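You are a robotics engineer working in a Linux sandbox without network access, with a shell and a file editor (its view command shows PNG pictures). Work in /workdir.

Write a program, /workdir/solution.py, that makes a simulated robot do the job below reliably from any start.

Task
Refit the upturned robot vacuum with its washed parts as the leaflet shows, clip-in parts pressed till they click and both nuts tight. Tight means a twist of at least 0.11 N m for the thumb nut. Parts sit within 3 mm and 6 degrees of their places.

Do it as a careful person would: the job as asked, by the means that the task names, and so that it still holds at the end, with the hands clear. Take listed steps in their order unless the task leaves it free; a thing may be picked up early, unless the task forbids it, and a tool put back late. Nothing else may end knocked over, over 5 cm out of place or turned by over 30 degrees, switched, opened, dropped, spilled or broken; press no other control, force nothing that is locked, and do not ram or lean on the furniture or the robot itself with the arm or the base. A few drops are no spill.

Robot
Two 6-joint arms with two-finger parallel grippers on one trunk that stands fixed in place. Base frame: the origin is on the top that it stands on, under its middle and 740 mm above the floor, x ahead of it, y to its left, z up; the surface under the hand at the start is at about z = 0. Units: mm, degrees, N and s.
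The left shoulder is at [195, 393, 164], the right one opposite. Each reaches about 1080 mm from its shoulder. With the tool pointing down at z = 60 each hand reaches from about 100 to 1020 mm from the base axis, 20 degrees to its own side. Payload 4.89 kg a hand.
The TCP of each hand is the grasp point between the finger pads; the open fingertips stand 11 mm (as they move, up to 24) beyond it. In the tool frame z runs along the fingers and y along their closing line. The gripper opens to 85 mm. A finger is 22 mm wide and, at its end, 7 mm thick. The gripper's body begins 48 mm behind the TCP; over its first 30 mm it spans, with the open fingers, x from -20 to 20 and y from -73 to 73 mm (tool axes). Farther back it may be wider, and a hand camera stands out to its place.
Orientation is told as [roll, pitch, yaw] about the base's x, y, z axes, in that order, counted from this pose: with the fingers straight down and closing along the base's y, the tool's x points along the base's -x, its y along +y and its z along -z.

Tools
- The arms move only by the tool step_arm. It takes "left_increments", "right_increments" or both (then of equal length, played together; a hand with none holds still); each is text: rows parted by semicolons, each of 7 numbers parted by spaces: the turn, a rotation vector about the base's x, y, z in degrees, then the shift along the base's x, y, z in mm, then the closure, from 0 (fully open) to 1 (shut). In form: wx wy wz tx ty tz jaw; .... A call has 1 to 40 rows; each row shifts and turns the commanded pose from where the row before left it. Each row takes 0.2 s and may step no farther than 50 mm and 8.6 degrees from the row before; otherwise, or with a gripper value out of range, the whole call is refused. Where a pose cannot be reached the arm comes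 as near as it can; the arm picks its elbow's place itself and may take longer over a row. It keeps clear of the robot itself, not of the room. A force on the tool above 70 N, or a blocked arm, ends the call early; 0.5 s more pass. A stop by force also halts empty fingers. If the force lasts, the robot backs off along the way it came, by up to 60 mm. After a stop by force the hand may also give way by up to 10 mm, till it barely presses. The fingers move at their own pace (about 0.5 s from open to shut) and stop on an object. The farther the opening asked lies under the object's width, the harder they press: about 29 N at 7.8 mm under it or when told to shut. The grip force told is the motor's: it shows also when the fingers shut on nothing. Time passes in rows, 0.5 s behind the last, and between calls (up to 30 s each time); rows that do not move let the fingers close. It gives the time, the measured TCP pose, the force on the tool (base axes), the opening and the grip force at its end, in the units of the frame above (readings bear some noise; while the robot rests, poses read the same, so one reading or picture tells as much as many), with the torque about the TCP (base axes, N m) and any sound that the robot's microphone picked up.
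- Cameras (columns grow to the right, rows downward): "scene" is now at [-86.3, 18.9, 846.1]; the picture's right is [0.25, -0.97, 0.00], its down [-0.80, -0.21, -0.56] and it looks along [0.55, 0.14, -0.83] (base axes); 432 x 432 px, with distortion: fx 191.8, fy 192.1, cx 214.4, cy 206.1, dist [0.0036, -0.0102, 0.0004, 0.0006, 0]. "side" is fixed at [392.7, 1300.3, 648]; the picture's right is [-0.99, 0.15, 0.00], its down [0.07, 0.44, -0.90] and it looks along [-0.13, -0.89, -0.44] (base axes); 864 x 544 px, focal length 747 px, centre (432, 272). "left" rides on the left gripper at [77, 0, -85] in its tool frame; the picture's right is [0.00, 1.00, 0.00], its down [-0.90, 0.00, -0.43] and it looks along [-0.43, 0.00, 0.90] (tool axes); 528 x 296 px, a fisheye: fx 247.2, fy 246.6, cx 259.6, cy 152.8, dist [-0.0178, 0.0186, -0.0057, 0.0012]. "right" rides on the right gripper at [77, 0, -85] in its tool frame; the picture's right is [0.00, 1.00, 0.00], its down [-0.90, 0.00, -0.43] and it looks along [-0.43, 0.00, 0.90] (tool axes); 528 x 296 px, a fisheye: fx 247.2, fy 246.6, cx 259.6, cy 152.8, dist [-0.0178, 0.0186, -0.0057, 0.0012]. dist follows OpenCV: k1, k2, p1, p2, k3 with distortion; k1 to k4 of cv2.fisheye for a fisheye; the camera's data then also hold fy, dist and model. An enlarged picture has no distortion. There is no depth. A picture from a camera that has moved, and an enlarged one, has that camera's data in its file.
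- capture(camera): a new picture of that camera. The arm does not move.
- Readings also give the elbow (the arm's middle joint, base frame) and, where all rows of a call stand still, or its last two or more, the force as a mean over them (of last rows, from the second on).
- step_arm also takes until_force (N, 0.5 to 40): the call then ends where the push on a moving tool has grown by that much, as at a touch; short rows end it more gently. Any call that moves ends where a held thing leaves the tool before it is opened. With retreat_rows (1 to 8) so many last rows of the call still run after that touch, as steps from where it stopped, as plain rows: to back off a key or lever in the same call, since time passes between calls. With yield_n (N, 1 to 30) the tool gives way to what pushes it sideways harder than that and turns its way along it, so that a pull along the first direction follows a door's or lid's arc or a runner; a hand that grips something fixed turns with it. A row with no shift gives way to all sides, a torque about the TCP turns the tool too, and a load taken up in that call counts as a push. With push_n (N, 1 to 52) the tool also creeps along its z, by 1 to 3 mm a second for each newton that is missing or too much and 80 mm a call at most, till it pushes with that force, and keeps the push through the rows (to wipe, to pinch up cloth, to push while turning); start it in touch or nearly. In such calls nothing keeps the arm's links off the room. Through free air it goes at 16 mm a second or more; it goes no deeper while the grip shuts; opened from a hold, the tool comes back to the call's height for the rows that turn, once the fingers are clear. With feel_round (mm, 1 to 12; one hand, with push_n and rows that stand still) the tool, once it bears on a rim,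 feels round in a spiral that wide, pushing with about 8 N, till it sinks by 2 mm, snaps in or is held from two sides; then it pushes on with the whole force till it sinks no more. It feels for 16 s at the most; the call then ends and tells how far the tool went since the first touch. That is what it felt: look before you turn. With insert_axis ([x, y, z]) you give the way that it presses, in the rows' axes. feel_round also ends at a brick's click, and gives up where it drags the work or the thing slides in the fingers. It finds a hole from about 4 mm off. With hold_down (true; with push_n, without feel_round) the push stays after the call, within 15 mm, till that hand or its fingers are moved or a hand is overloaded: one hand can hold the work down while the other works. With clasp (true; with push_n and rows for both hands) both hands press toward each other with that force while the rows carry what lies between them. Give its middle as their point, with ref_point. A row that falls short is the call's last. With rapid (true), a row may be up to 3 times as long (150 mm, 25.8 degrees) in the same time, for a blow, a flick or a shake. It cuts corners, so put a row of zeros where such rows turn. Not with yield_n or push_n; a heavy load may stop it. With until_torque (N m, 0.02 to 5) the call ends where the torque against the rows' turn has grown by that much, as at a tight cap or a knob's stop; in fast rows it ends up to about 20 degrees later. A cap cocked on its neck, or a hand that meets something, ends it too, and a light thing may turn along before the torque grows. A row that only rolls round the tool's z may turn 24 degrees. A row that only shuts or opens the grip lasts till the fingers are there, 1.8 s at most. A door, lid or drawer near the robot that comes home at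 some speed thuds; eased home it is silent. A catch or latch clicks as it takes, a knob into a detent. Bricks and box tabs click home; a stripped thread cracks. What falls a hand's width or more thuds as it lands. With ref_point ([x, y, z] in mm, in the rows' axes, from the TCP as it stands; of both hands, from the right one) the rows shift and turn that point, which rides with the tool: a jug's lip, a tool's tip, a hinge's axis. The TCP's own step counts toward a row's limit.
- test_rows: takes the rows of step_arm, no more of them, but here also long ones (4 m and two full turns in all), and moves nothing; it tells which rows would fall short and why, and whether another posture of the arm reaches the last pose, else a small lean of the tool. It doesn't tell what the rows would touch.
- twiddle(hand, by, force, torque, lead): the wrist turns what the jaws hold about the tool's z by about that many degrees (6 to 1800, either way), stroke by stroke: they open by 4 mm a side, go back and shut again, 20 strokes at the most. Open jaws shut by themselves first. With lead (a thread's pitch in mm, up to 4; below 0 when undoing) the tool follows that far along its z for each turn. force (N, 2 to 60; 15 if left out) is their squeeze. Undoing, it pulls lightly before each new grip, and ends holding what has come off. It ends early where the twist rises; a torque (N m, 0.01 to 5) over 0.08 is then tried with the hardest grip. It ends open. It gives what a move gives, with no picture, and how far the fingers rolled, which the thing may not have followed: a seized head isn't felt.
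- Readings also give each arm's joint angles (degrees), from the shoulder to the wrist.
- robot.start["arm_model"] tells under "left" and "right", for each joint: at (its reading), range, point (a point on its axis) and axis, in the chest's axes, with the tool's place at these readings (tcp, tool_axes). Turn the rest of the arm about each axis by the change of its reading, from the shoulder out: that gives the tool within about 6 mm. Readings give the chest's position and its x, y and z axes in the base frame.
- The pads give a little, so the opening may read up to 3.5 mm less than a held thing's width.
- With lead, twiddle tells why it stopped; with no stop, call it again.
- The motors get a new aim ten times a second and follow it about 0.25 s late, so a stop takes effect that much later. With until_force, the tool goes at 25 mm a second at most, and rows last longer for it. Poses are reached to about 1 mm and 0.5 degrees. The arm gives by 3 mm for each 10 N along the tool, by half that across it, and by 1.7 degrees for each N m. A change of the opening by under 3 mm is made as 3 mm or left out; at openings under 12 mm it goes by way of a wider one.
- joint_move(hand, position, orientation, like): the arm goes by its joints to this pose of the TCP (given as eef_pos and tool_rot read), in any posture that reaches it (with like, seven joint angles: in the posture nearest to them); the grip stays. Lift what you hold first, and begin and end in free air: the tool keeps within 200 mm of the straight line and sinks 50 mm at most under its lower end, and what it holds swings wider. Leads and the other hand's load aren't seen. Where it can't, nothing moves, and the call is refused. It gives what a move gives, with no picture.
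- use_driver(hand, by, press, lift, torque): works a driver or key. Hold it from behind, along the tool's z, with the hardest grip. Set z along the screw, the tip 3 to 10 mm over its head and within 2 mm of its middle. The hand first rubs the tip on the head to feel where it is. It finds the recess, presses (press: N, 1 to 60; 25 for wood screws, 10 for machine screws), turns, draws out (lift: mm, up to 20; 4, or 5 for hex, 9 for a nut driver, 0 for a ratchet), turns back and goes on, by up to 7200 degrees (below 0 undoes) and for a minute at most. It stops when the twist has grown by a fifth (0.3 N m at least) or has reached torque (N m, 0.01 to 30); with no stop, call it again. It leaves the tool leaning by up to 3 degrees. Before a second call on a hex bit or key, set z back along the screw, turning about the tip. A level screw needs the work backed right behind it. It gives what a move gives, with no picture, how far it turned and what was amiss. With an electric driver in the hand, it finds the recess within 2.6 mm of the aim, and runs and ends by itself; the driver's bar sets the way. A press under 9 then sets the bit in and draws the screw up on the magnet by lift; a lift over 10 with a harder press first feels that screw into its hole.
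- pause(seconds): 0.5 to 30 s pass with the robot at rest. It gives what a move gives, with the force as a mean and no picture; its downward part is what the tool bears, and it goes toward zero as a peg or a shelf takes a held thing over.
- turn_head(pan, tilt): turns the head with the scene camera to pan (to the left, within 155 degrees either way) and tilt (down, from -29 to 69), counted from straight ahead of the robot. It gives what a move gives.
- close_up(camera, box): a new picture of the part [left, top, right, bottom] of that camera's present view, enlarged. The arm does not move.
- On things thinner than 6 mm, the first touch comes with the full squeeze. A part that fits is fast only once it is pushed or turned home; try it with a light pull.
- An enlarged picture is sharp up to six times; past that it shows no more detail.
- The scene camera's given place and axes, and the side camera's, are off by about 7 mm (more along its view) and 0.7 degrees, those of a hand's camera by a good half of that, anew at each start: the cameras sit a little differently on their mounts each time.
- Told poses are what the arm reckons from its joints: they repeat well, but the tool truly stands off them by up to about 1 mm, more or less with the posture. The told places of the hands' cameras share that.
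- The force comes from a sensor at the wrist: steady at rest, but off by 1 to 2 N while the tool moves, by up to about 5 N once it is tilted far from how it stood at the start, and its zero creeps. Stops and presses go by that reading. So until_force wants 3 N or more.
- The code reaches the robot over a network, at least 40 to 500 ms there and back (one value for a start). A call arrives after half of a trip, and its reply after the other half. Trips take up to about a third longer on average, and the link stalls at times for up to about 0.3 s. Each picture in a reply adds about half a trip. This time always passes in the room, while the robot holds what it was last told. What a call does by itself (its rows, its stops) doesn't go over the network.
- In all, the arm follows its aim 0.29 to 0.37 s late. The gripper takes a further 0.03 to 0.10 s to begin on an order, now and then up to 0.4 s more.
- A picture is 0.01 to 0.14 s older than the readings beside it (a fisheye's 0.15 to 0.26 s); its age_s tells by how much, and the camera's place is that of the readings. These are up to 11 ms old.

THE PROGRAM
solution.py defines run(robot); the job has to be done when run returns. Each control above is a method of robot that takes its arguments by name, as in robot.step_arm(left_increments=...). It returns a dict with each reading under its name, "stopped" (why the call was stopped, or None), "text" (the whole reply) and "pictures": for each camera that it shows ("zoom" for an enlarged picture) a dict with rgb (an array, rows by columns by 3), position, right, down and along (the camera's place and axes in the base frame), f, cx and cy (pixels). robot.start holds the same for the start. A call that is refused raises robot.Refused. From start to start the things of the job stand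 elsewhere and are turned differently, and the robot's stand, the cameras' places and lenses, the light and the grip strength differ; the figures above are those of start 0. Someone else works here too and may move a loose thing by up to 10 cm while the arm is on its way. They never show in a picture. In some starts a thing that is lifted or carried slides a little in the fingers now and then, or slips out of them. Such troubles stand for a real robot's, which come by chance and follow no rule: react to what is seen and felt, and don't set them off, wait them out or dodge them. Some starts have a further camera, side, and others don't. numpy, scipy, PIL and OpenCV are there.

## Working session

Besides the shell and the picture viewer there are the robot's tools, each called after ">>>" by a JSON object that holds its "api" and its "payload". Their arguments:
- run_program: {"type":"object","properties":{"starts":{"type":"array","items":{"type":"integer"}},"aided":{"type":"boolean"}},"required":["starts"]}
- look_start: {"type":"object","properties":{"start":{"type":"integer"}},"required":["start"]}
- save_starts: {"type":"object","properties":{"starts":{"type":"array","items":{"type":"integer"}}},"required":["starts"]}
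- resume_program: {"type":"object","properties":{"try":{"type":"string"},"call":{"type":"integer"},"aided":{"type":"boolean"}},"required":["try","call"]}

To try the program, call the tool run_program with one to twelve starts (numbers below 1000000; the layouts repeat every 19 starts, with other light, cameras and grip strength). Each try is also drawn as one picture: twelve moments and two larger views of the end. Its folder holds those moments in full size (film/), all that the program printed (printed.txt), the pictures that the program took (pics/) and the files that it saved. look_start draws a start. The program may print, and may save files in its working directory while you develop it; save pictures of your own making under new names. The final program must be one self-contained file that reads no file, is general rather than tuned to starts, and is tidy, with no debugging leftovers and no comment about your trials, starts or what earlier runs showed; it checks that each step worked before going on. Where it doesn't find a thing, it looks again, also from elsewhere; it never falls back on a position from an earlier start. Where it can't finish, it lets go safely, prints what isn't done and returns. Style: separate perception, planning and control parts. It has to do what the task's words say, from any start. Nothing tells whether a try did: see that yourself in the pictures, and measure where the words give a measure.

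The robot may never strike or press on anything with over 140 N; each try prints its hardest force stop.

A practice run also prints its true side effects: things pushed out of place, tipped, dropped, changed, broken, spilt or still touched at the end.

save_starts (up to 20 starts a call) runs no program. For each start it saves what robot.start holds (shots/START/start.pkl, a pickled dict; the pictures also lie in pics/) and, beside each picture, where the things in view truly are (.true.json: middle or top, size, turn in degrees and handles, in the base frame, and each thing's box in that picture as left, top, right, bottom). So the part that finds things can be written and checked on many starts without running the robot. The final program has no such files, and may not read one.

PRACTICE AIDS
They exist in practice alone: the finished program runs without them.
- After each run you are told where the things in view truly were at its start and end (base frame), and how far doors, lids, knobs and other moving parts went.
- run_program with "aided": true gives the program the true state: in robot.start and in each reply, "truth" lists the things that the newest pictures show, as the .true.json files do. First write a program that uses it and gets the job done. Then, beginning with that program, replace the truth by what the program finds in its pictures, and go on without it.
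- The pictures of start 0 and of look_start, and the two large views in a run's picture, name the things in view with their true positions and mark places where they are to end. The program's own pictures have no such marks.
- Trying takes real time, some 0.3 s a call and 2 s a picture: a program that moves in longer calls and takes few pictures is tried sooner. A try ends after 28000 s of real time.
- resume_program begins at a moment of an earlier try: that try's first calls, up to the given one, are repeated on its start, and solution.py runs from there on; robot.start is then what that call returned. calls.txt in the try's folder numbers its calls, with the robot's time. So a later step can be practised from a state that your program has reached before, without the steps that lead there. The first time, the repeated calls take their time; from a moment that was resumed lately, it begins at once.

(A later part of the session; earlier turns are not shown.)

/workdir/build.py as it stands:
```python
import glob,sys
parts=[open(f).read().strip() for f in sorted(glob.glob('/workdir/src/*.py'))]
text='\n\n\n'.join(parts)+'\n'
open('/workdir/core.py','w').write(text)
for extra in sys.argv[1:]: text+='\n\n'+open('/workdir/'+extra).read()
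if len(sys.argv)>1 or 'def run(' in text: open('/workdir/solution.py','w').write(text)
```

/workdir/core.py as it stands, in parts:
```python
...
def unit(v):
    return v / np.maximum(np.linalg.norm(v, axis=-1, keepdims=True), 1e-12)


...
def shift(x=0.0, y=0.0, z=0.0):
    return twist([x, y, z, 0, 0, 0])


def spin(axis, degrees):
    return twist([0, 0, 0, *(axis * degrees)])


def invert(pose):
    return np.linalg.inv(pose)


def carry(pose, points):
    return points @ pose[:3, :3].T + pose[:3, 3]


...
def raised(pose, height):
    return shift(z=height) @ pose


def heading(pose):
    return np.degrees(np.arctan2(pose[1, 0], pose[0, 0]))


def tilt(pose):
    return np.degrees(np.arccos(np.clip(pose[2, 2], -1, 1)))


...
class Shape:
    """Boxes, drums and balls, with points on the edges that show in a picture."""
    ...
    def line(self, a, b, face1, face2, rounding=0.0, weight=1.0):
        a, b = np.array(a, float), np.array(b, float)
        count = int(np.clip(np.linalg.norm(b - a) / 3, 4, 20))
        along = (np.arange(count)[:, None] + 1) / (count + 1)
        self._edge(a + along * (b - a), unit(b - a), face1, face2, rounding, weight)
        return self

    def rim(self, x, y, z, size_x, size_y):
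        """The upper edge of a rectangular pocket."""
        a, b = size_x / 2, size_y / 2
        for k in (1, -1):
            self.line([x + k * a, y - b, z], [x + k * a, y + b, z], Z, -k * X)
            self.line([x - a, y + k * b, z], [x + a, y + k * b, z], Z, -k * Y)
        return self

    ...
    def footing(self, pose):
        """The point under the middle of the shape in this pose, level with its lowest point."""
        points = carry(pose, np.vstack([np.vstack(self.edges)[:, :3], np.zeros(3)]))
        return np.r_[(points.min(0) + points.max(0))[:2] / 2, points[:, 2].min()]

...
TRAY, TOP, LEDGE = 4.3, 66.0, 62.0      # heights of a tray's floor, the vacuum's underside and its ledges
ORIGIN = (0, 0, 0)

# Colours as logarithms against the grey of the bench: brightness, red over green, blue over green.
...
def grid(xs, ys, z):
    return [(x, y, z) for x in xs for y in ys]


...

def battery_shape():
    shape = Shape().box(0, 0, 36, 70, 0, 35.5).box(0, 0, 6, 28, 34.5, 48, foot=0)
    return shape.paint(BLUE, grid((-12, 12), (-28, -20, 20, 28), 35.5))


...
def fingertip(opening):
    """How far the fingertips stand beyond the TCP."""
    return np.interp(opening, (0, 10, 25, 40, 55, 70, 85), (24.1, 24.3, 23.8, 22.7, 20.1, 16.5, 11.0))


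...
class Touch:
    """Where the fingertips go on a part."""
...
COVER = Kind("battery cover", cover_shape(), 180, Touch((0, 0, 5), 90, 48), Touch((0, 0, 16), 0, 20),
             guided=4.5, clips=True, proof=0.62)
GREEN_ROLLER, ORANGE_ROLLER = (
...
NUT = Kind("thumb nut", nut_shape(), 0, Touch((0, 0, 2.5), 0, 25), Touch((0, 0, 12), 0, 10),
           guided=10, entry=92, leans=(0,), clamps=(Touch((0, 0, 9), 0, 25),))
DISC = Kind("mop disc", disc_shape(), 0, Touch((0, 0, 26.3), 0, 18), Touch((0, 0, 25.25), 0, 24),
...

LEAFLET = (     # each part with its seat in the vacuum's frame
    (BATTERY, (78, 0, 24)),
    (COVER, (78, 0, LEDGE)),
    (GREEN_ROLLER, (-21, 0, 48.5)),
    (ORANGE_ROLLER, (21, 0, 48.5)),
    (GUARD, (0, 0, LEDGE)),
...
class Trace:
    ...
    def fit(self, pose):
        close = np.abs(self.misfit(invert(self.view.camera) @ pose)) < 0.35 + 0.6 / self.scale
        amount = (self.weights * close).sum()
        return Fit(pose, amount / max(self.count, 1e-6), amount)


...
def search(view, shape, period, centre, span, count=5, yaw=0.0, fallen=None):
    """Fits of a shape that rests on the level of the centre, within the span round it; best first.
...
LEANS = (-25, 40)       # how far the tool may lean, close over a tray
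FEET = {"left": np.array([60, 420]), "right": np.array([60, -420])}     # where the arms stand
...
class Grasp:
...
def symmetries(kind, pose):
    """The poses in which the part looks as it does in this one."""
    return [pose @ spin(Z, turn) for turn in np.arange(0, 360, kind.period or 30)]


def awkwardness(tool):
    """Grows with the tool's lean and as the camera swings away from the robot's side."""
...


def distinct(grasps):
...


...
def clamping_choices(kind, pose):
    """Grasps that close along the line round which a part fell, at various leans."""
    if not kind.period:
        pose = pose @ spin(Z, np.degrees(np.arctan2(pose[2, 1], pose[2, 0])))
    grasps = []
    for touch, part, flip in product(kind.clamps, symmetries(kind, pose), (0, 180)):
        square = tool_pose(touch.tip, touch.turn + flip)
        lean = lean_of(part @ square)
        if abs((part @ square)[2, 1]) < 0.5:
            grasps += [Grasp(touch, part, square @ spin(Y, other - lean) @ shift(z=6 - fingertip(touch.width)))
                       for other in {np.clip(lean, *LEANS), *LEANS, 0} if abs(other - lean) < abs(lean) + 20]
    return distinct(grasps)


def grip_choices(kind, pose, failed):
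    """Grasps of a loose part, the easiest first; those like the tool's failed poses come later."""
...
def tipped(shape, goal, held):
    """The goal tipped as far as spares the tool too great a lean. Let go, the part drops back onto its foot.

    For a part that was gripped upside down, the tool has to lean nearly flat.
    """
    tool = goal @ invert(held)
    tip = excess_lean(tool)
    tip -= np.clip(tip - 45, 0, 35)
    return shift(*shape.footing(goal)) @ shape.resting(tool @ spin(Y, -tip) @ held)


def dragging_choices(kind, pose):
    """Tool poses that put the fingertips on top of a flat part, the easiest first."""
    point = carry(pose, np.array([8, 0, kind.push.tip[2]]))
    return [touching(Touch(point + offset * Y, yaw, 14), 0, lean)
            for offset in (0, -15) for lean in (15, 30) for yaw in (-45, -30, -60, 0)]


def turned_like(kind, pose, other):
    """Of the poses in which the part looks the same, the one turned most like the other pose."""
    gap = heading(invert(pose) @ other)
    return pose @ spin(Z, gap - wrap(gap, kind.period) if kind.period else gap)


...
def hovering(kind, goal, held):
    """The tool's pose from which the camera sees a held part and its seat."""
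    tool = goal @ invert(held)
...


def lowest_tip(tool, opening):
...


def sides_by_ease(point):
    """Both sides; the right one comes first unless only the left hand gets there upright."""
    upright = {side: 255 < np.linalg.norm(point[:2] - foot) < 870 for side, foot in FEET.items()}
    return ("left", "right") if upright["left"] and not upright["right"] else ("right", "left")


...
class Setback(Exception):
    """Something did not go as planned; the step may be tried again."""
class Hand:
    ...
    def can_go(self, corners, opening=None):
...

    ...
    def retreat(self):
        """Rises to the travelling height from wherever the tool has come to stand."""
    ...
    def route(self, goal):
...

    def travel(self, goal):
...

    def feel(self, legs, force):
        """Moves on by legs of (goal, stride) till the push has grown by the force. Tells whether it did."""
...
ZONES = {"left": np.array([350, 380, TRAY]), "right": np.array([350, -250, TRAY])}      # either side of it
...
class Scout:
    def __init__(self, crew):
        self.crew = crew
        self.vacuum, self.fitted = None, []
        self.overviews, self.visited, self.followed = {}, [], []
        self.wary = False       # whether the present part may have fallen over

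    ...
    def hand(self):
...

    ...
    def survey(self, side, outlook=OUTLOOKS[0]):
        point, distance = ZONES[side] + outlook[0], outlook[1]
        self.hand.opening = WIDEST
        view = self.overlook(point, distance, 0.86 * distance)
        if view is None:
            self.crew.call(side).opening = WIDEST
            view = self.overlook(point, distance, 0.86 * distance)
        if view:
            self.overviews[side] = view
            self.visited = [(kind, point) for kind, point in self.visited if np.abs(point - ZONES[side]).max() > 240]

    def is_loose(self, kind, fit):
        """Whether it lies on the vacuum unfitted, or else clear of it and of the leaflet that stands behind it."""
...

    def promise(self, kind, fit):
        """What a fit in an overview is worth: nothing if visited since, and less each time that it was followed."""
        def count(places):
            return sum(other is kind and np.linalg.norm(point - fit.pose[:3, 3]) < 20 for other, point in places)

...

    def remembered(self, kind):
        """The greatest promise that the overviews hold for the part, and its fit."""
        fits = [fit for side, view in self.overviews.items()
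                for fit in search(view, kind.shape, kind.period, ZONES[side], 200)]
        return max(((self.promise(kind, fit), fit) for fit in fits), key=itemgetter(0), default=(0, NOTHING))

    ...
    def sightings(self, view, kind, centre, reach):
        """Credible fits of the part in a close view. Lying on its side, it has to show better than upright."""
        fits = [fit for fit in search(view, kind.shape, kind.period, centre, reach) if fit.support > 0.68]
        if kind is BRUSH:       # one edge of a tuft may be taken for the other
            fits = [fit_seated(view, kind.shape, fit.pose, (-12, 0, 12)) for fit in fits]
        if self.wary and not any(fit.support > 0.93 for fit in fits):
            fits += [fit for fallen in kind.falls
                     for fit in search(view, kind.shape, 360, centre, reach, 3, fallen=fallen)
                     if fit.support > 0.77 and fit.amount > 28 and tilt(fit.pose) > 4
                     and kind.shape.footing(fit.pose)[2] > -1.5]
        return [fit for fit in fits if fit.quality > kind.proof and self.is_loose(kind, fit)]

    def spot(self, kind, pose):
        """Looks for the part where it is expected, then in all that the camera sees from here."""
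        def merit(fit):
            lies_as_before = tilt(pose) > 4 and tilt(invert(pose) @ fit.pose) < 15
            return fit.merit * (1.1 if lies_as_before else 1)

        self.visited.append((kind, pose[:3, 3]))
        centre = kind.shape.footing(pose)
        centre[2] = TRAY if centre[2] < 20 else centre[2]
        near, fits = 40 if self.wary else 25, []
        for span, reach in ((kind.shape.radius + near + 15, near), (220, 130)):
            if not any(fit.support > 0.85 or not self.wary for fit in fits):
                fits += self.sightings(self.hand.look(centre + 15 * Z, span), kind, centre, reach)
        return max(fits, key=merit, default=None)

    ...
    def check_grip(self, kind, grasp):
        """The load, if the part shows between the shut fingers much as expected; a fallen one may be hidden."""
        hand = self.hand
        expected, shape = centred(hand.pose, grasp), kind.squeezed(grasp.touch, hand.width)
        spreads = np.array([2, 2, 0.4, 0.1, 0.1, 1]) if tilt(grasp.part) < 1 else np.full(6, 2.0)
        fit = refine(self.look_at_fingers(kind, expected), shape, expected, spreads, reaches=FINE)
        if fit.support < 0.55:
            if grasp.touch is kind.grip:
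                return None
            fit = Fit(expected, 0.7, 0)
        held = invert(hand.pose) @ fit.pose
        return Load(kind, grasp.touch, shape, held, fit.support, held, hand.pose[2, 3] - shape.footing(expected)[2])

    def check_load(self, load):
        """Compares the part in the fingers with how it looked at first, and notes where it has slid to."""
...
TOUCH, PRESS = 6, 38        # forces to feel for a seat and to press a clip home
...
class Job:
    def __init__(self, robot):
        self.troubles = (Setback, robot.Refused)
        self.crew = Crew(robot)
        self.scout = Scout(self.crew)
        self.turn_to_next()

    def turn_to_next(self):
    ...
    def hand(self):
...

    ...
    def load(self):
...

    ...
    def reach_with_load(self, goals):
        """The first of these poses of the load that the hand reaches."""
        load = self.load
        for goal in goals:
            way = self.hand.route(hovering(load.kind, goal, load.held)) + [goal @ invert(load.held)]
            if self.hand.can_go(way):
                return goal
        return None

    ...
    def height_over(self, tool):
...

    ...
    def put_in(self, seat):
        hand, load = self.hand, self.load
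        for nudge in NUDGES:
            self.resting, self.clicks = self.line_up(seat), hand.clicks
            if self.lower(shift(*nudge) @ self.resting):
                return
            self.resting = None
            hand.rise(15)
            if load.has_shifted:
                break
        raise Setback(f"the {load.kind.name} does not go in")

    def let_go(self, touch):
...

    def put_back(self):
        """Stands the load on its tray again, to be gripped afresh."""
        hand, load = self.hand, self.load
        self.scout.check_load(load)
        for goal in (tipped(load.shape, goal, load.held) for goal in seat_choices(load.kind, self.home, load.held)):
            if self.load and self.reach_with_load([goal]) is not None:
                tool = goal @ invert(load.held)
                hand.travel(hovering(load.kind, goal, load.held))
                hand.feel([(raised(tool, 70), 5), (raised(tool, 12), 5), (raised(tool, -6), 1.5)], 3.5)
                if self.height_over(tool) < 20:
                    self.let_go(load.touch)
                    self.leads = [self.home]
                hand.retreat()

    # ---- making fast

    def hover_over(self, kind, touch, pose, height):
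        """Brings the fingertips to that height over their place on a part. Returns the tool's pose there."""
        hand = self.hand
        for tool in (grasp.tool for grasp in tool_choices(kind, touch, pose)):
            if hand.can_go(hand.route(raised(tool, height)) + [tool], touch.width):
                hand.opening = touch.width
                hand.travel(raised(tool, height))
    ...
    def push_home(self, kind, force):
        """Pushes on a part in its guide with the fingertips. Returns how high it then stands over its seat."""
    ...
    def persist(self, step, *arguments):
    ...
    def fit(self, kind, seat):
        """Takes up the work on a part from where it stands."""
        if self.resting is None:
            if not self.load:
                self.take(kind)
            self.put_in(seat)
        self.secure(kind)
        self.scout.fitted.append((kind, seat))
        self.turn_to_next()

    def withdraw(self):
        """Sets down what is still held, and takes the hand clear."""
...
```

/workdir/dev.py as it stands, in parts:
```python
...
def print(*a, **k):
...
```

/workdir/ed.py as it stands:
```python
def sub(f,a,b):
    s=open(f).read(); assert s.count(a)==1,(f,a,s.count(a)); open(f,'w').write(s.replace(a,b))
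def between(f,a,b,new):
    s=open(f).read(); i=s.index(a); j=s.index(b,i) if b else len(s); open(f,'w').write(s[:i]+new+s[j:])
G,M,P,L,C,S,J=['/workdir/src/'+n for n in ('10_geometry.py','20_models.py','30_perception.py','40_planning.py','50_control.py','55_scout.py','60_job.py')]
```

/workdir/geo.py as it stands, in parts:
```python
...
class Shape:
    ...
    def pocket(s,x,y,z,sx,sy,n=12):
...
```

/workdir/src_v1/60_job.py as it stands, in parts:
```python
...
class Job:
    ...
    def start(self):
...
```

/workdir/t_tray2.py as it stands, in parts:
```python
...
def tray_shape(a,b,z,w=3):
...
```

```bash
cd /workdir && cat > e4.py <<'E'
from ed import *
# models
sub(M,"ORIGIN = (0, 0, 0)\n","TRAY_SIZE = np.array([356, 268])\nORIGIN = (0, 0, 0)\n")
sub(M,"def battery_shape():","""def tray_shape():
    return Shape().rim(0, 0, 14, *TRAY_SIZE, wall=False)


def battery_shape():""")
sub(M,"guided=4.5, clips=True, proof=0.62","guided=3.3, clips=True, proof=0.62")
sub(M,"guided=10, entry=92, leans=(0,), clamps=(Touch((0, 0, 9), 0, 25),))","guided=9, entry=92, leans=(0,), clamps=(Touch((0, 0, 9), 0, 25),))")
sub(M,"LEAFLET = (","OVERTURNED = shift(z=12) @ spin(X, 180)     # a nut looks the same this way up, but its thread does not take\n\nLEAFLET = (")
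sub(G,'''    def rim(self, x, y, z, size_x, size_y):
        """The upper edge of a rectangular pocket."""
        a, b = size_x / 2, size_y / 2
        for k in (1, -1):
            self.line([x + k * a, y - b, z], [x + k * a, y + b, z], Z, -k * X)
            self.line([x - a, y + k * b, z], [x + a, y + k * b, z], Z, -k * Y)
''','''    def rim(self, x, y, z, size_x, size_y):
        """The upper edge of a rectangular pocket."""
        a, b = size_x / 2, size_y / 2
        for k in (1, -1):
            self.line([x + k * a, y - b, z], [x + k * a, y + b, z], Z, -k * X)
            self.line([x - a, y + k * b, z], [x + a, y + k * b, z], Z, -k * Y)
''')
sub(M,"*TRAY_SIZE, wall=False)","*TRAY_SIZE)")
# planning
sub(L,'''            grasps += [Grasp(touch, part, square @ spin(Y, other - lean) @ shift(z=6 - fingertip(touch.width)))
                       for other in {np.clip(lean, *LEANS), *LEANS, 0} if abs(other - lean) < abs(lean) + 20]
    return distinct(grasps)''','''            grasps += [Grasp(touch, part, square @ spin(Y, other - lean) @ shift(z=6 - fingertip(touch.width)))
                       for other in {np.clip(lean, *LEANS), *LEANS, 0} if abs(other - lean) < abs(lean) + 20]
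    for grasp in grasps:
        sunk = kind.shape.footing(pose)[2] + 1.5 - lowest_tip(grasp.tool, grasp.touch.width)
        grasp.hold = invert(grasp.part) @ raised(grasp.tool, max(sunk, 0))
    return distinct(grasps)''')
sub(L,'''    For a part that was gripped upside down, the tool has to lean nearly flat.
''','''    A part that was gripped upside down comes to lie on its side.
''')
sub(L,"np.clip(tip - 45, 0, 35)","np.clip(tip - 45, 0, 20)")
sub(L,'''    gap = heading(invert(pose) @ other)
''','''    if kind is NUT and pose[:3, 2] @ other[:3, 2] < 0:
        pose = pose @ OVERTURNED
    gap = heading(invert(pose) @ other)
''')
# scout
sub(S,"        self.vacuum, self.fitted = None, []\n","        self.vacuum, self.fitted, self.trays = None, [], {}\n")
sub(S,'''            self.visited = [(kind, point) for kind, point in self.visited if np.abs(point - ZONES[side]).max() > 240]
''','''            self.visited = [point for point in self.visited if np.abs(point - ZONES[side]).max() > 240]
            self.trays |= {side: fit.pose for fit in search(view, tray_shape(), 180, ZONES[side] - TRAY * Z, 100, 1)
                           if fit.quality > 0.72}

    def floor_under(self, point):
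        """The height of what bears a part there: the vacuum, a tray, or the bench beside both trays."""
        beside = sum(any(np.abs(carry(invert(tray), point)[:2]) > TRAY_SIZE / 2 + 5) for tray in self.trays.values())
        return point[2] if point[2] > 20 else 0 if beside == len(ZONES) else TRAY
''')
between(S,'''        def count(places):''','''    def remembered''','''        place = fit.pose[:3, 3]
        if any(np.linalg.norm(point - place) < 28 for point in self.visited) or not self.is_loose(kind, fit):
            return 0
        return fit.quality * 0.8 ** sum(other is kind and np.linalg.norm(point - place) < 20
                                        for other, point in self.followed)

''')
sub(S,'''        fits = [fit for fit in search(view, kind.shape, kind.period, centre, reach) if fit.support > 0.68]
''','''        floors = {self.floor_under(point) for point in centre + grid((-reach, 0, reach), (-reach, 0, reach), 0)}
        fits = [fit for floor in floors for fit in search(view, kind.shape, kind.period, np.r_[centre[:2], floor], reach)
                if fit.support > 0.68 and abs(self.floor_under(fit.pose[:3, 3]) - floor) < 3]
''')
sub(S,"and kind.shape.footing(fit.pose)[2] > -1.5]","and kind.shape.footing(fit.pose)[2] > min(centre[2], TRAY) - 5]")
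sub(S,"self.visited.append((kind, pose[:3, 3]))","self.visited.append(pose[:3, 3])")
sub(S,"        centre[2] = TRAY if centre[2] < 20 else centre[2]\n","        centre[2] = self.floor_under(centre)\n")
# job
sub(J,"                    self.leads = [self.home]\n                hand.retreat()","                    self.leads = [goal if tilt(goal) > 60 else self.home]\n                hand.retreat()")
sub(J,'''        hand = self.hand
        if not self.load:
            height = self.push_home(NUT, TOUCH)''','''        hand, load = self.hand, self.load
        if load and self.height_over(self.resting @ invert(load.held)) < NUT.guided / 2:
            load.gripped = load.held = load.held @ OVERTURNED
            raise Setback("the thumb nut is upside down and slides along its stud")
        if not load:
            height = self.push_home(NUT, TOUCH)''')
E
python3 e4.py && python3 build.py && sed -i 's/^        sh=Shape.*/        sh=tray_shape.__globals__["Shape"]().rim(0,0,14,356,268)/; /for e in sh.edges/d' t_tray2.py && python3 t_tray2.py | cut -c1-250
```

```text
031_start62 2 left [(array([343.93, 418.99,   0.83, 178.39,   0.31]), np.float64(1.0), np.float64(0.96)), (array([294.81, 378.1 ,  -1.25,  88.58,   0.04]), np.float64(0.62), np.float64(1.0))] 0.9
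031_start62 40 right [(array([ 364.76, -213.37,    0.1 ,    1.81,    0.16]), np.float64(1.0), np.float64(0.95)), (array([ 322.78, -170.47,    0.36,   91.74,    0.14]), np.float64(0.58), np.float64(1.0))] 0.9
031_start62 94 left [(array([345.72, 422.02,   0.04, 178.47,   0.24]), np.float64(1.0), np.float64(0.91)), (array([390.76, 420.81,  -0.78, 178.48,   0.24]), np.float64(0.58), np.float64(0.86))] 0.9
031_start63 2 left [(array([357.1 , 322.82,  -1.53, 176.49,   0.17]), np.float64(0.87), np.float64(0.94)), (array([407.9 , 313.2 ,  -0.17, 176.67,   0.07]), np.float64(0.57), np.float64(0.9))] 0.9
031_start63 12 left [(array([354.59, 322.35,   0.19, 176.33,   0.04]), np.float64(0.91), np.float64(1.0)), (array([356.53, 351.27,   0.12, 176.22,   0.04]), np.float64(0.56), np.float64(0.98))] 0.9
031_start63 45 left [(array([354.25, 322.68,   0.04, 176.31,   0.05]), np.float64(0.89), np.float64(1.0)), (array([317.08, 278.69,   0.14,  86.17,   0.09]), np.float64(0.62), np.float64(0.74))] 0.9
031_start63 46 right [(array([ 348.44, -317.32,    1.12,  179.12,    0.16]), np.float64(0.96), np.float64(0.93)), (array([ 291.33, -316.51,    1.25,  179.15,    0.15]), np.float64(0.58), np.float64(1.0))] 0.9
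031_start63 116 right [(array([ 349.39, -317.04,    0.86,  179.08,    0.16]), np.float64(1.0), np.float64(0.95)), (array([ 394.39, -274.89,   -0.13,   89.03,    0.02]), np.float64(0.55), np.float64(0.96))] 0.9
031_start64 2 left [(array([371.54, 405.98,  -1.79,   0.2 ,   0.13]), np.float64(0.78), np.float64(0.95)), (array([430.1 , 406.87,   0.08,   0.13,   0.07]), np.float64(0.59), np.float64(0.91))] 0.9
031_start64 44 left [(array([371.64, 409.54,   0.46,  -0.06,   0.09]), np.float64(0.83), np.float64(0.94)), (array([391.45, 409.47,  -1.02,  -0.06,   0.3 ]), np.float64(0.58), np.float64(0.89))] 0.9
031_start64 45 right [(array([ 365.41, -230.73,    0.31,    0.5 ,    0.19]), np.float64(0.89), np.float64(0.95)), (array([ 365.04, -190.34,    0.57,    0.45,    0.09]), np.float64(0.56), np.float64(0.93))] 0.9
031_start65 2 left [(array([358.69, 320.84,  -0.08, 175.88,   0.28]), np.float64(1.0), np.float64(0.93)), (array([250.76, 328.9 ,   0.75, 175.83,   0.09]), np.float64(0.8), np.float64(0.73))] 0.9
031_start65 40 right [(array([ 352.97, -322.12,   -0.69,    1.49,    0.16]), np.float64(1.0), np.float64(0.94)), (array([ 351.58, -291.62,   -1.28,    1.36,    0.13]), np.float64(0.59), np.float64(0.95))] 0.9
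030_start50 2 left [(array([336.15, 417.04,  -0.31,   5.07,   0.13]), np.float64(1.0), np.float64(0.98)), (array([394.14, 422.13,   0.09,   5.17,   0.14]), np.float64(0.64), np.float64(0.91))] 0.9
030_start50 50 right [(array([ 373.22, -211.67,   -1.97,  179.43,    0.1 ]), np.float64(1.0), np.float64(0.94)), (array([ 416.74, -159.43,   -0.24,   89.68,    0.04]), np.float64(0.55), np.float64(0.93))] 0.9
030_start51 2 left [(array([355.59, 336.  ,   1.2 , 179.57,   0.09]), np.float64(0.97), np.float64(0.95)), (array([258.07, 337.02,   0.97, 179.52,   0.11]), np.float64(0.72), np.float64(0.73))] 0.9
030_start51 42 right [(array([ 348.14, -336.87,    0.06,  179.25,    0.18]), np.float64(0.94), np.float64(0.93)), (array([ 293.97, -336.15,   -0.11,  179.24,    0.08]), np.float64(0.56), np.float64(1.0))] 0.9
```

```bash
cd /workdir && python3 - <<'E'
from ed import *
sub(S,'''            self.trays |= {side: fit.pose for fit in search(view, tray_shape(), 180, ZONES[side] - TRAY * Z, 100, 1)
                           if fit.quality > 0.72}
''','''        if view and side not in self.trays:
            fits = search(view, tray_shape(), 180, ZONES[side] - TRAY * Z, 100, 1)
            self.trays.update((side, fit.pose) for fit in fits if fit.quality > 0.72)
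''')
sub(S,"min(centre[2], TRAY) - 5]","min(centre[2], TRAY) - 5.5]")
sub(S,'''        fits = [fit for floor in floors for fit in search(view, kind.shape, kind.period, np.r_[centre[:2], floor], reach)
''','''        fits = [fit for floor in floors
                for fit in search(view, kind.shape, kind.period, np.r_[centre[:2], floor], reach)
''')
E
cat > body.py <<'E'
job.scout.survey("right"); job.scout.survey("left"); print(job.scout.trays)
for kind, seat in LEAFLET[15:16]:
    job.persist(job.fit, kind, seat)
job.withdraw()
E
python3 mkresume.py 62 runs/031_start62 right 15 body.py && python3 build.py dev.py hooks.py resume.py
```

```text
(no output)
```

>>> {"api": "resume_program", "payload": {"try": "031_start62", "call": 445}}

```text
start 62: the program crashed; ended at 1127 s after 92 calls; force stops 0; side effects: vac nut1 is still touched; picture: runs/035_start62/film.png
truly, at the start (base frame, mm): robot vacuum middle [360.0, 100.0, 46.0], turned -90.0 degrees; battery pack middle [263.0, 495.0, 28.0], turned -91.0 degrees; orange roller middle [379.0, 457.0, 18.0], turned -91.0 degrees; green roller middle [324.0, 458.0, 18.0], turned -91.0 degrees; side brush middle [474.0, 330.0, 11.0], turned -91.0 degrees; side brush middle [389.0, 332.0, 11.0], turned -91.0 degrees; dust cup middle [494.0, -152.0, 31.0], turned -88.0 degrees; foam filter middle [413.0, -130.0, 29.0], turned -88.0 degrees; pleated filter middle [416.0, -215.0, 29.0], turned -88.0 degrees; mop pad middle [237.0, -177.0, 10.0], turned -88.0 degrees; mop pad middle [241.0, -267.0, 10.0], turned -88.0 degrees; battery cover middle [205.0, 491.0, 12.0], turned -91.0 degrees; drive module middle [228.0, 401.0, 30.0], turned -91.0 degrees; drive module middle [226.0, 335.0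, 30.0], turned -91.0 degrees; castor middle [326.0, -219.0, 24.0], turned -88.0 degrees; roller guard middle [462.0, 455.0, 11.0], turned -91.0 degrees
truly, at the end (base frame, mm): robot vacuum middle [360.0, 100.0, 46.0], turned -90.0 degrees; orange roller middle [381.0, 100.0, 63.0], turned -90.0 degrees; green roller middle [339.0, 101.0, 63.0], turned -90.0 degrees; side brush middle [457.0, 188.0, 73.0], turned -90.0 degrees; side brush middle [456.0, 10.0, 73.0], turned -90.0 degrees; mop pad middle [237.0, -177.0, 10.0], turned -88.0 degrees; mop pad middle [241.0, -267.0, 10.0], turned -88.0 degrees; battery cover middle [438.0, 99.0, 70.0], turned -90.0 degrees; drive module middle [359.0, -12.0, 66.0], turned -90.0 degrees; drive module middle [360.0, 212.0, 66.0], turned -90.0 degrees; castor middle [487.0, 99.0, 70.0], turned -88.0 degrees; roller guard middle [360.0, 100.0, 69.0], turned -90.0 degrees; thumb nut middle [448.0, 10.0, 87.0], turned -98.0 degrees; thumb nut middle [313.0, 273.0, 128.0], turned -133.0 degrees; filter lid middle [266.0, 100.0, 72.0], turned -90.0 degrees; mop disc middle [323.0, -139.0, 21.0], turned -88.0 degrees
  SETBACK in tighten #31: the thumb nut is upside down and slides along its stud
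  SETBACK in line_up #44: the right hand does not reach the seat of the thumb nut
  SETBACK in line_up #56: the right hand does not reach the seat of the thumb nut
  SETBACK in line_up #68: the right hand does not reach the seat of the thumb nut
  SETBACK in line_up #80: the right hand does not reach the seat of the thumb nut
  SETBACK in line_up #92: the right hand does not reach the seat of the thumb nut
Traceback (most recent call last):
  File "solution.py", line 1874, in run
    job.persist(job.fit, kind, seat)
    ~~~~~~~~~~~^^^^^^^^^^^^^^^^^^^^^
  File "solution.py", line 1705, in persist
    raise Setback(trouble)
<run_path>.Setback: the right hand does not reach the seat of the thumb nut
```

```bash
cd /workdir && cut -c1-200 runs/035_start62/dev.txt | head -50; sed -n '/^#3[2-9] /,/^#45 /p' runs/035_start62/log.txt | cut -c1-420
```

```text
  survey right () #0
  survey left () #3
{'right': array([[   1.  ,   -0.04,    0.  ,  362.74],
       [   0.04,    1.  ,    0.  , -210.86],
       [  -0.  ,   -0.  ,    1.  ,    0.21],
       [   0.  ,    0.  ,    0.  ,    1.  ]]), 'left': array([[ -1.  ,  -0.03,   0.  , 345.42],
       [  0.03,  -1.  ,   0.  , 422.09],
       [  0.  ,   0.  ,   1.  ,  -0.08],
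       [  0.  ,   0.  ,   0.  ,   1.  ]])}
== thumb nut (89, 89, 80.5) #8 t=1034
  [1] rough thumb nut [313.5 273.2   4.2   0. ] tilt 0.0 s0.81 n43 c0.60
  [2] spot thumb nut [312.5 273.1   0.   -0. ] tilt 0.0 s0.94 n51 c0.63
  grip by right yaw 0 lean 0 #12
    feel 5 True #13 [ 0.8  0.6 58.6 -0.4 -0.2  0.1] [-0.7, -0.1, 0.7] 35.2
  GRIP FAILED #14 [ 0.8  0.2 72.  -0.3 -0.2  0.2] [-0.5, 0.6, -1.0] 35.2
  [3] spot thumb nut [312.2 273.1  -0.    0. ] tilt 0.0 s0.89 n48 c0.56
  grip by right yaw -90 lean 0 #18
  [4] gripped thumb nut [312.2 272.8  -0.   90.2] tilt 0.3 s0.72 n24 c0.16
   width 24.0 grip 34.4 vs expected [-0.21 -0.13  0.03 -0.    0.    0.  ]
  [5] held thumb nut [ 469.2  190.   132.2 -179.7] tilt 0.2 s0.91 n29 c0.42
   slide [-0.14  0.25 -0.08  0.01  0.   -0.  ] width 23.6 
  [6] anchor [359.5 100.1   0.4  -0.4] tilt 0.0 s0.93 n306 c0.80
    feel 6 True #31 [ 0.4 -0.1 -0.3  0.1 -0.2  0.2] [-0.2, 0.0, 0.2] 23.6
  lower -> True
  SETBACK in tighten #31: the thumb nut is upside down and slides along its stud
  RECOVER [448.7 188.4 107.2 179.8] t=1074.3
  [7] trouble [0. 0. 0. 0.] tilt 0.0 s0.00 n0 c1.00
  PUT BACK
  [8] held thumb nut [449.5 188.3 124.  179.8] tilt 179.8 s0.97 n20 c0.70
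   slide [-0.2   0.08 -0.14  0.    0.   -0.  ] width 23.2 
  STOPPED #37 stopped in row 15 (right hand): the arm was blocked (forearm on something outside); the commanded pose is now the measured one
    feel 3.5 True #37 [-136.6   67.5  -21.1   46.9   46.7  -80.8] [1.1, -1.9, 0.9] 23.2
  [9] put back [0. 0. 0. 0.] tilt 0.0 s0.00 n0 c1.00
== thumb nut (89, 89, 80.5) #41 t=1087
  SETBACK in line_up #44: the right hand does not reach the seat of the thumb nut
  RECOVER [311.8 256.  139.   89.5] t=1087.2
  [10] trouble [0. 0. 0. 0.] tilt 0.0 s0.00 n0 c1.00
  PUT BACK
  [11] held thumb nut [311.7 268.9 131.3  89.5] tilt 119.9 s1.00 n21 c0.28
   slide [ 0.63 -0.17  0.44 -0.    0.02  0.  ] width 23.2 
  STOPPED #49 stopped in row 15 (right hand): the arm was blocked (forearm on something outside); the commanded pose is now the measured one
    feel 3.5 True #49 [-135.1   67.1  -20.9   46.8   46.7  -80.4] [1.2, -1.9, 0.8] 23.2
  [12] put back [0. 0. 0. 0.] tilt 0.0 s0.00 n0 c1.00
== thumb nut (89, 89, 80.5) #53 t=1097
  SETBACK in line_up #56: the right hand does not reach the seat of the thumb nut
  RECOVER [313.  255.7 138.3  90. ] t=1096.8
  [13] trouble [0. 0. 0. 0.] tilt 0.0 s0.00 n0 c1.00
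  PUT BACK
  [14] held thumb nut [312.8 268.5 130.5  90. ] tilt 119.9 s1.00 n21 c0.27
   slide [ 0.48 -0.12  0.34 -0.01  0.03  0.  ] width 23.2 
#32 close_up {'camera': 'right', 'box': [38, 0, 480, 295]}
   -> 0.68 times; it has an f, cx and cy of its own
#33 step_arm {'right_increments': '5 rows .. 0.0 0.0 -0.0 0.812; 0.0 0.0 0.0 0.0 0.0 -0.0 0.812'}
   -> time: 1076.5 | right_eef_pos: [448.4, 188.2, 138.5] | right_tool_rot: [0.1, -0.2, -0.2] | right_wrist_force: [-0.7, -0.1, -1.3] | right_mean force: [-0.96, -0.28, -1.13] | right_wrist_torque: [-0.02, -0.08, -0.01] | right_grip_width: 23.2 | right_grip_force: 32.7 | right_joint angles: [46.8, 34.4, 0.0, 75.6, 110.2, 90.1, 47.0] | right_elbow: [219.1, -240.0, 515.0] | right joints allow a turn about the tool's z 
#34 close_up {'camera': 'right', 'box': [201, 146, 317, 262]}
   -> 4.15 times; it has an f, cx and cy of its own
#35 test_rows {'right_increments': '5 rows .. 5.9 0.5 0.812; 0.0 0.0 -0.0 -0.0 20.0 -115.1 0.812'}
   -> every row is in reach
#36 step_arm {'right_increments': '17 rows .. 0.0 -0.0 0.812; -0.0 -0.0 -0.0 -0.0 0.0 -0.0 0.812'}
   -> time: 1081.4 | right_eef_pos: [312.2, 235.9, 140.6] | right_tool_rot: [-0.3, 60.1, -90.5] | right_wrist_force: [1.8, -2.1, 1.3] | right_mean force: [1.5, -1.96, 2.23] | right_wrist_torque: [0.01, 0.13, 0.18] | right_grip_width: 23.2 | right_grip_force: 32.6 | right_joint angles: [45.4, 33.0, 0.0, 116.3, 200.5, 52.6, 154.1] | right_elbow: [218.1, -250.1, 520.1] | right joints allow a turn about the tool's z of: 
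#37 step_arm {'right_increments': '35 rows .. 0.0 -1.3 0.812; -0.0 -0.0 -0.0 -0.0 0.0 -1.4 0.812', 'until_force': 3.5}
   -> time: 1085.0 | right_eef_pos: [311.7, 256.0, 86.4] | right_tool_rot: [-0.4, 60.1, -90.5] | right_wrist_force: [1.1, -1.9, 0.9] | right_wrist_torque: [0.06, 0.1, 0.1] | right_grip_width: 23.2 | right_grip_force: 32.4 | right_joint angles: [47.0, 41.5, 0.0, 112.9, 206.3, 53.8, 155.4] | right_elbow: [246.9, -209.1, 481.9] | right joints allow a turn about the tool's z of: [20.0, -330.0] | the right forearm leant o
#38 step_arm {'right_increments': '7 rows ..  0.0 -0.0 0.812; -0.0 -0.0 -0.0 0.0 0.0 -0.0 0.812'}
   -> time: 1087.2 | right_eef_pos: [311.8, 256.0, 139.0] | right_tool_rot: [-0.3, 60.1, -90.5] | right_wrist_force: [0.9, -1.6, 0.6] | right_mean force: [1.18, -1.55, 0.72] | right_wrist_torque: [0.06, 0.08, 0.05] | right_grip_width: 23.2 | right_grip_force: 32.5 | right_joint angles: [47.0, 34.8, 0.0, 113.1, 199.8, 53.9, 155.4] | right_elbow: [220.0, -238.0, 513.0] | right joints allow a turn about the tool's z of:
#39 test_rows {'right_increments': '6 rows .. .9 0.2 0.812; 0.1 -0.0 0.0 -0.0 -20.0 -115.1 0.812'}
   -> right hand would fall short: row 3, 4, 5, 6 (row 3: joint 3 at its end (1 is at the shoulder); short by 4.0 mm and 9.0 degrees; no clear posture reaches the last pose from here)
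#40 test_rows {'right_increments': '8 rows .. .5 0.2 0.812; -0.0 -0.0 0.0 20.0 -0.0 -115.1 0.812'}
   -> right hand would fall short: row 3, 4, 5, 6, 7, 8 (row 3: joint 3 at its end (1 is at the shoulder); short by 2.0 mm and 8.0 degrees; another posture of the arm reaches the last pose)
#41 close_up {'camera': 'right', 'box': [38, 0, 480, 295]}
   -> 0.68 times; it has an f, cx and cy of its own
#42 test_rows {'right_increments': '6 rows .. 0.0 -21.2 0.812; 0.0 0.0 0.0 20.0 -0.1 -51.2 0.812'}
   -> right hand would fall short: row 2, 3, 4, 5, 6 (row 2: joint 6 at its end (1 is at the shoulder); short by 34.0 mm and 38.0 degrees; another posture of the arm reaches the last pose)
#43 test_rows {'right_increments': '7 rows .. 0.0 -21.2 0.812; 0.0 0.0 -0.0 0.1 20.0 -51.2 0.812'}
   -> right hand would fall short: row 2, 3, 4, 5, 6, 7 (row 2: the arm can't take that pose from this posture; short by 32.0 mm and 42.0 degrees; another posture of the arm reaches the last pose)
#44 test_rows {'right_increments': '5 rows .. -21.2 0.812; -0.0 -0.0 -0.0 -0.1 -20.0 -51.2 0.812'}
   -> right hand would fall short: row 1, 2, 3, 4, 5 (row 1: joint 6 at its end (1 is at the shoulder); short by 14.0 mm and 13.0 degrees; another posture of the arm reaches the last pose)
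#45 close_up {'camera': 'right', 'box': [38, 0, 480, 295]}
```

```bash
cd /workdir && cat > t_fk.py <<'E'
from dbg import *
s=pickle.load(open('shots/62/start.pkl','rb'))
m=s['arm_model']['right']; chest=s['chest position']
for k in ('at','range','point','axis','tcp'): print(k,np.array(m[k]).round(1).tolist())
def pts(j):
    pose=shift(*chest); out=[]
    for angle,at,point,axis in zip(j,m['at'],m['point'],m['axis']):
        out.append(carry(pose,np.array(point)))
        pose=pose@shift(*point)@spin(np.array(axis),angle-at)@invert(shift(*point))
    return np.array(out+[carry(pose,np.array(m['tcp']))])
print(pts([47.0, 41.5, 0.0, 112.9, 206.3, 53.8, 155.4]))
print(pts([46.8, 34.4, 0.0, 75.6, 110.2, 90.1, 47.0]))
E
python3 t_fk.py; grep "^#37 " -A1 runs/035_start62/log.txt | cut -c400-900
```

```text
at [23.8, 15.3, 0.0, 71.6, 87.0, 90.0, 23.8]
range [[-170.0, 170.0], [-95.0, 112.0], [0.0, 0.0], [2.0, 164.0], [-66.0, 273.0], [-170.0, 170.0], [-175.0, 175.0]]
point [[60.0, -420.0, 0.0], [4.3, -293.8, 0.0], [4.3, -293.8, 0.0], [159.9, -368.3, 409.9], [518.0, -210.2, 430.8], [466.7, -94.0, 430.8], [558.2, -53.6, 330.8]]
axis [[0.0, 0.0, 1.0], [-0.4, 0.9, 0.0], [0.0, 0.0, 0.0], [-0.4, 0.9, 0.0], [0.4, -0.9, 0.0], [-0.9, -0.4, -0.0], [0.0, 0.0, -1.0]]
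tcp [558.3, -53.6, 188.8]
[[  60.   -419.8   164.1 ]
 [ -40.88 -325.71  164.1 ]
 [ -40.88 -325.71  164.1 ]
 [ 247.01 -209.08  482.38]
 [ 362.55  -85.15  128.88]
 [ 269.65    1.48  128.87]
 [ 311.84  133.35  157.74]
 [ 312.    256.46   86.98]]
[[  60.   -419.8   164.1 ]
 [ -40.55 -325.36  164.1 ]
 [ -40.55 -325.36  164.1 ]
 [ 219.33 -239.98  514.74]
 [ 471.5    28.56  380.72]
 [ 378.91  115.51  380.72]
 [ 447.71  188.54  281.03]
 [ 448.29  188.71  139.03]]

right forearm leant on something, up to 73 N | hardest press of base, trunk or arm so far: 68 N | stops so far: 1 | stopped in row 15 (right hand): the arm was blocked (forearm on something outside); the commanded pose is now the measured one
```

```bash
cd /workdir && python3 - <<'E'
from ed import *
sub(L,'''def sides_by_ease(point):''','''def dips_forearm(tool, side):
    """Whether the tool points so far away from the arm's foot that the forearm's end hangs low."""
    return unit(tool[:2, 3] - FEET[side]) @ tool[:2, 2] > 0.66


def sides_by_ease(point):''')
sub(L,'''def dragging_choices(kind, pose):''','''def rest_choices(kind, shape, places, held):
    """Poses in which to let go of a held part at each of the places in turn, the easiest first."""
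    return [goal for place in places
            for goal in sorted((tipped(shape, pose, held) for pose in symmetries(kind, place)),
                               key=lambda pose: awkwardness(pose @ invert(held)))]


def dragging_choices(kind, pose):''')
sub(J,'''            way = self.hand.route(hovering(load.kind, goal, load.held)) + [goal @ invert(load.held)]
            if self.hand.can_go(way):
''','''            way = self.hand.route(hovering(load.kind, goal, load.held)) + [goal @ invert(load.held)]
            if not dips_forearm(way[-1], self.hand.side) and self.hand.can_go(way):
''')
between(J,'''    def put_back(self):''','''    # ---- making fast''','''    def put_back(self):
        """Stands the load where it lay, or else where another part has lain, to be gripped afresh."""
        hand, load = self.hand, self.load
        self.scout.check_load(load)
        handy = sorted(self.vacated, key=lambda place: abs(np.linalg.norm(place[:2, 3] - FEET[hand.side]) - 480))
        for place in [self.home] + handy[:3]:
            goal = self.reach_with_load(rest_choices(load.kind, load.shape, place, load.held))
            if goal is not None:
                tool = goal @ invert(load.held)
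                hand.travel(hovering(load.kind, goal, load.held))
                hand.feel([(raised(tool, 70), 5), (raised(tool, 12), 5), (raised(tool, -6), 1.5)], 3.5)
                if self.height_over(tool) < 20:
                    self.let_go(load.touch)
                    self.home, self.leads = place, [goal if tilt(goal) > 60 else place]
                hand.retreat()
            if not self.load:
                return

''')
between(L,'''def rest_choices''','''def dragging_choices''','''def rest_choices(kind, shape, place, held):
    """Poses in which to let go of a held part at that place, the easiest first."""
    return sorted((tipped(shape, pose, held) for pose in symmetries(kind, place)),
                  key=lambda pose: awkwardness(pose @ invert(held)))


''')
sub(J,"        self.scout = Scout(self.crew)\n","        self.scout = Scout(self.crew)\n        self.vacated = []       # where the fitted parts lay\n")
sub(J,"        self.scout.fitted.append((kind, seat))\n","        self.scout.fitted.append((kind, seat))\n        self.vacated.append(self.home)\n")
E
cat > body.py <<'E'
job.scout.survey("right"); job.scout.survey("left")
job.vacated = [shift(x, y, TRAY) for x, y in ((263,495),(379,457),(324,458),(474,330),(389,332),(494,-152),(413,-130),(416,-215),(228,401),(226,335),(326,-219),(462,455))]
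try:
    for kind, seat in LEAFLET[15:16]:
        job.persist(job.fit, kind, seat)
except Setback as e: _print(e)
job.withdraw()
E
python3 mkresume.py 62 runs/031_start62 right 15 body.py && python3 build.py dev.py hooks.py resume.py
```

```text
(no output)
```

>>> {"api": "resume_program", "payload": {"try": "031_start62", "call": 445}}

```text
start 62: the program ran to its end; ended at 2104 s after 649 calls; force stops 0; side effects: none; picture: runs/036_start62/film.png
truly, at the start (base frame, mm): robot vacuum middle [360.0, 100.0, 46.0], turned -90.0 degrees; battery pack middle [263.0, 495.0, 28.0], turned -91.0 degrees; orange roller middle [379.0, 457.0, 18.0], turned -91.0 degrees; green roller middle [324.0, 458.0, 18.0], turned -91.0 degrees; side brush middle [474.0, 330.0, 11.0], turned -91.0 degrees; side brush middle [389.0, 332.0, 11.0], turned -91.0 degrees; dust cup middle [494.0, -152.0, 31.0], turned -88.0 degrees; foam filter middle [413.0, -130.0, 29.0], turned -88.0 degrees; pleated filter middle [416.0, -215.0, 29.0], turned -88.0 degrees; mop pad middle [237.0, -177.0, 10.0], turned -88.0 degrees; mop pad middle [241.0, -267.0, 10.0], turned -88.0 degrees; battery cover middle [205.0, 491.0, 12.0], turned -91.0 degrees; drive module middle [228.0, 401.0, 30.0], turned -91.0 degrees; drive module middle [226.0, 335.0, 30.0], turned -91.0 degrees; castor middle [326.0, -219.0, 24.0], turned -88.0 degrees; roller guard middle [462.0, 455.0, 11.0], turned -91.0 degrees
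truly, at the end (base frame, mm): robot vacuum middle [360.0, 99.0, 46.0], turned -90.0 degrees; orange roller middle [381.0, 100.0, 63.0], turned -90.0 degrees; green roller middle [339.0, 100.0, 63.0], turned -90.0 degrees; side brush middle [456.0, 188.0, 73.0], turned -90.0 degrees; side brush middle [456.0, 10.0, 73.0], turned -90.0 degrees; mop pad middle [237.0, -177.0, 10.0], turned -88.0 degrees; mop pad middle [241.0, -267.0, 10.0], turned -88.0 degrees; battery cover middle [438.0, 99.0, 70.0], turned -90.0 degrees; drive module middle [359.0, -13.0, 66.0], turned -90.0 degrees; drive module middle [360.0, 211.0, 66.0], turned -90.0 degrees; castor middle [487.0, 99.0, 70.0], turned -88.0 degrees; roller guard middle [360.0, 99.0, 69.0], turned -90.0 degrees; thumb nut middle [448.0, 10.0, 87.0], turned -98.0 degrees; thumb nut middle [359.0, 269.0, 6.0], turned -130.0 degrees; filter lid middle [266.0, 100.0, 72.0], turned -90.0 degrees; mop disc middle [323.0, -139.0, 21.0], turned -88.0 degrees
  SETBACK in tighten #31: the thumb nut is upside down and slides along its stud
  SETBACK in take #147: the thumb nut could not be gripped
  SETBACK in take #271: no hand reaches the thumb nut
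  SETBACK in take #442: the thumb nut could not be gripped
  SETBACK in take #581: the right hand was stopped on its way
  SETBACK in take #644: no hand reaches the thumb nut
no hand reaches the thumb nut
END fitted 15 t=2099
```

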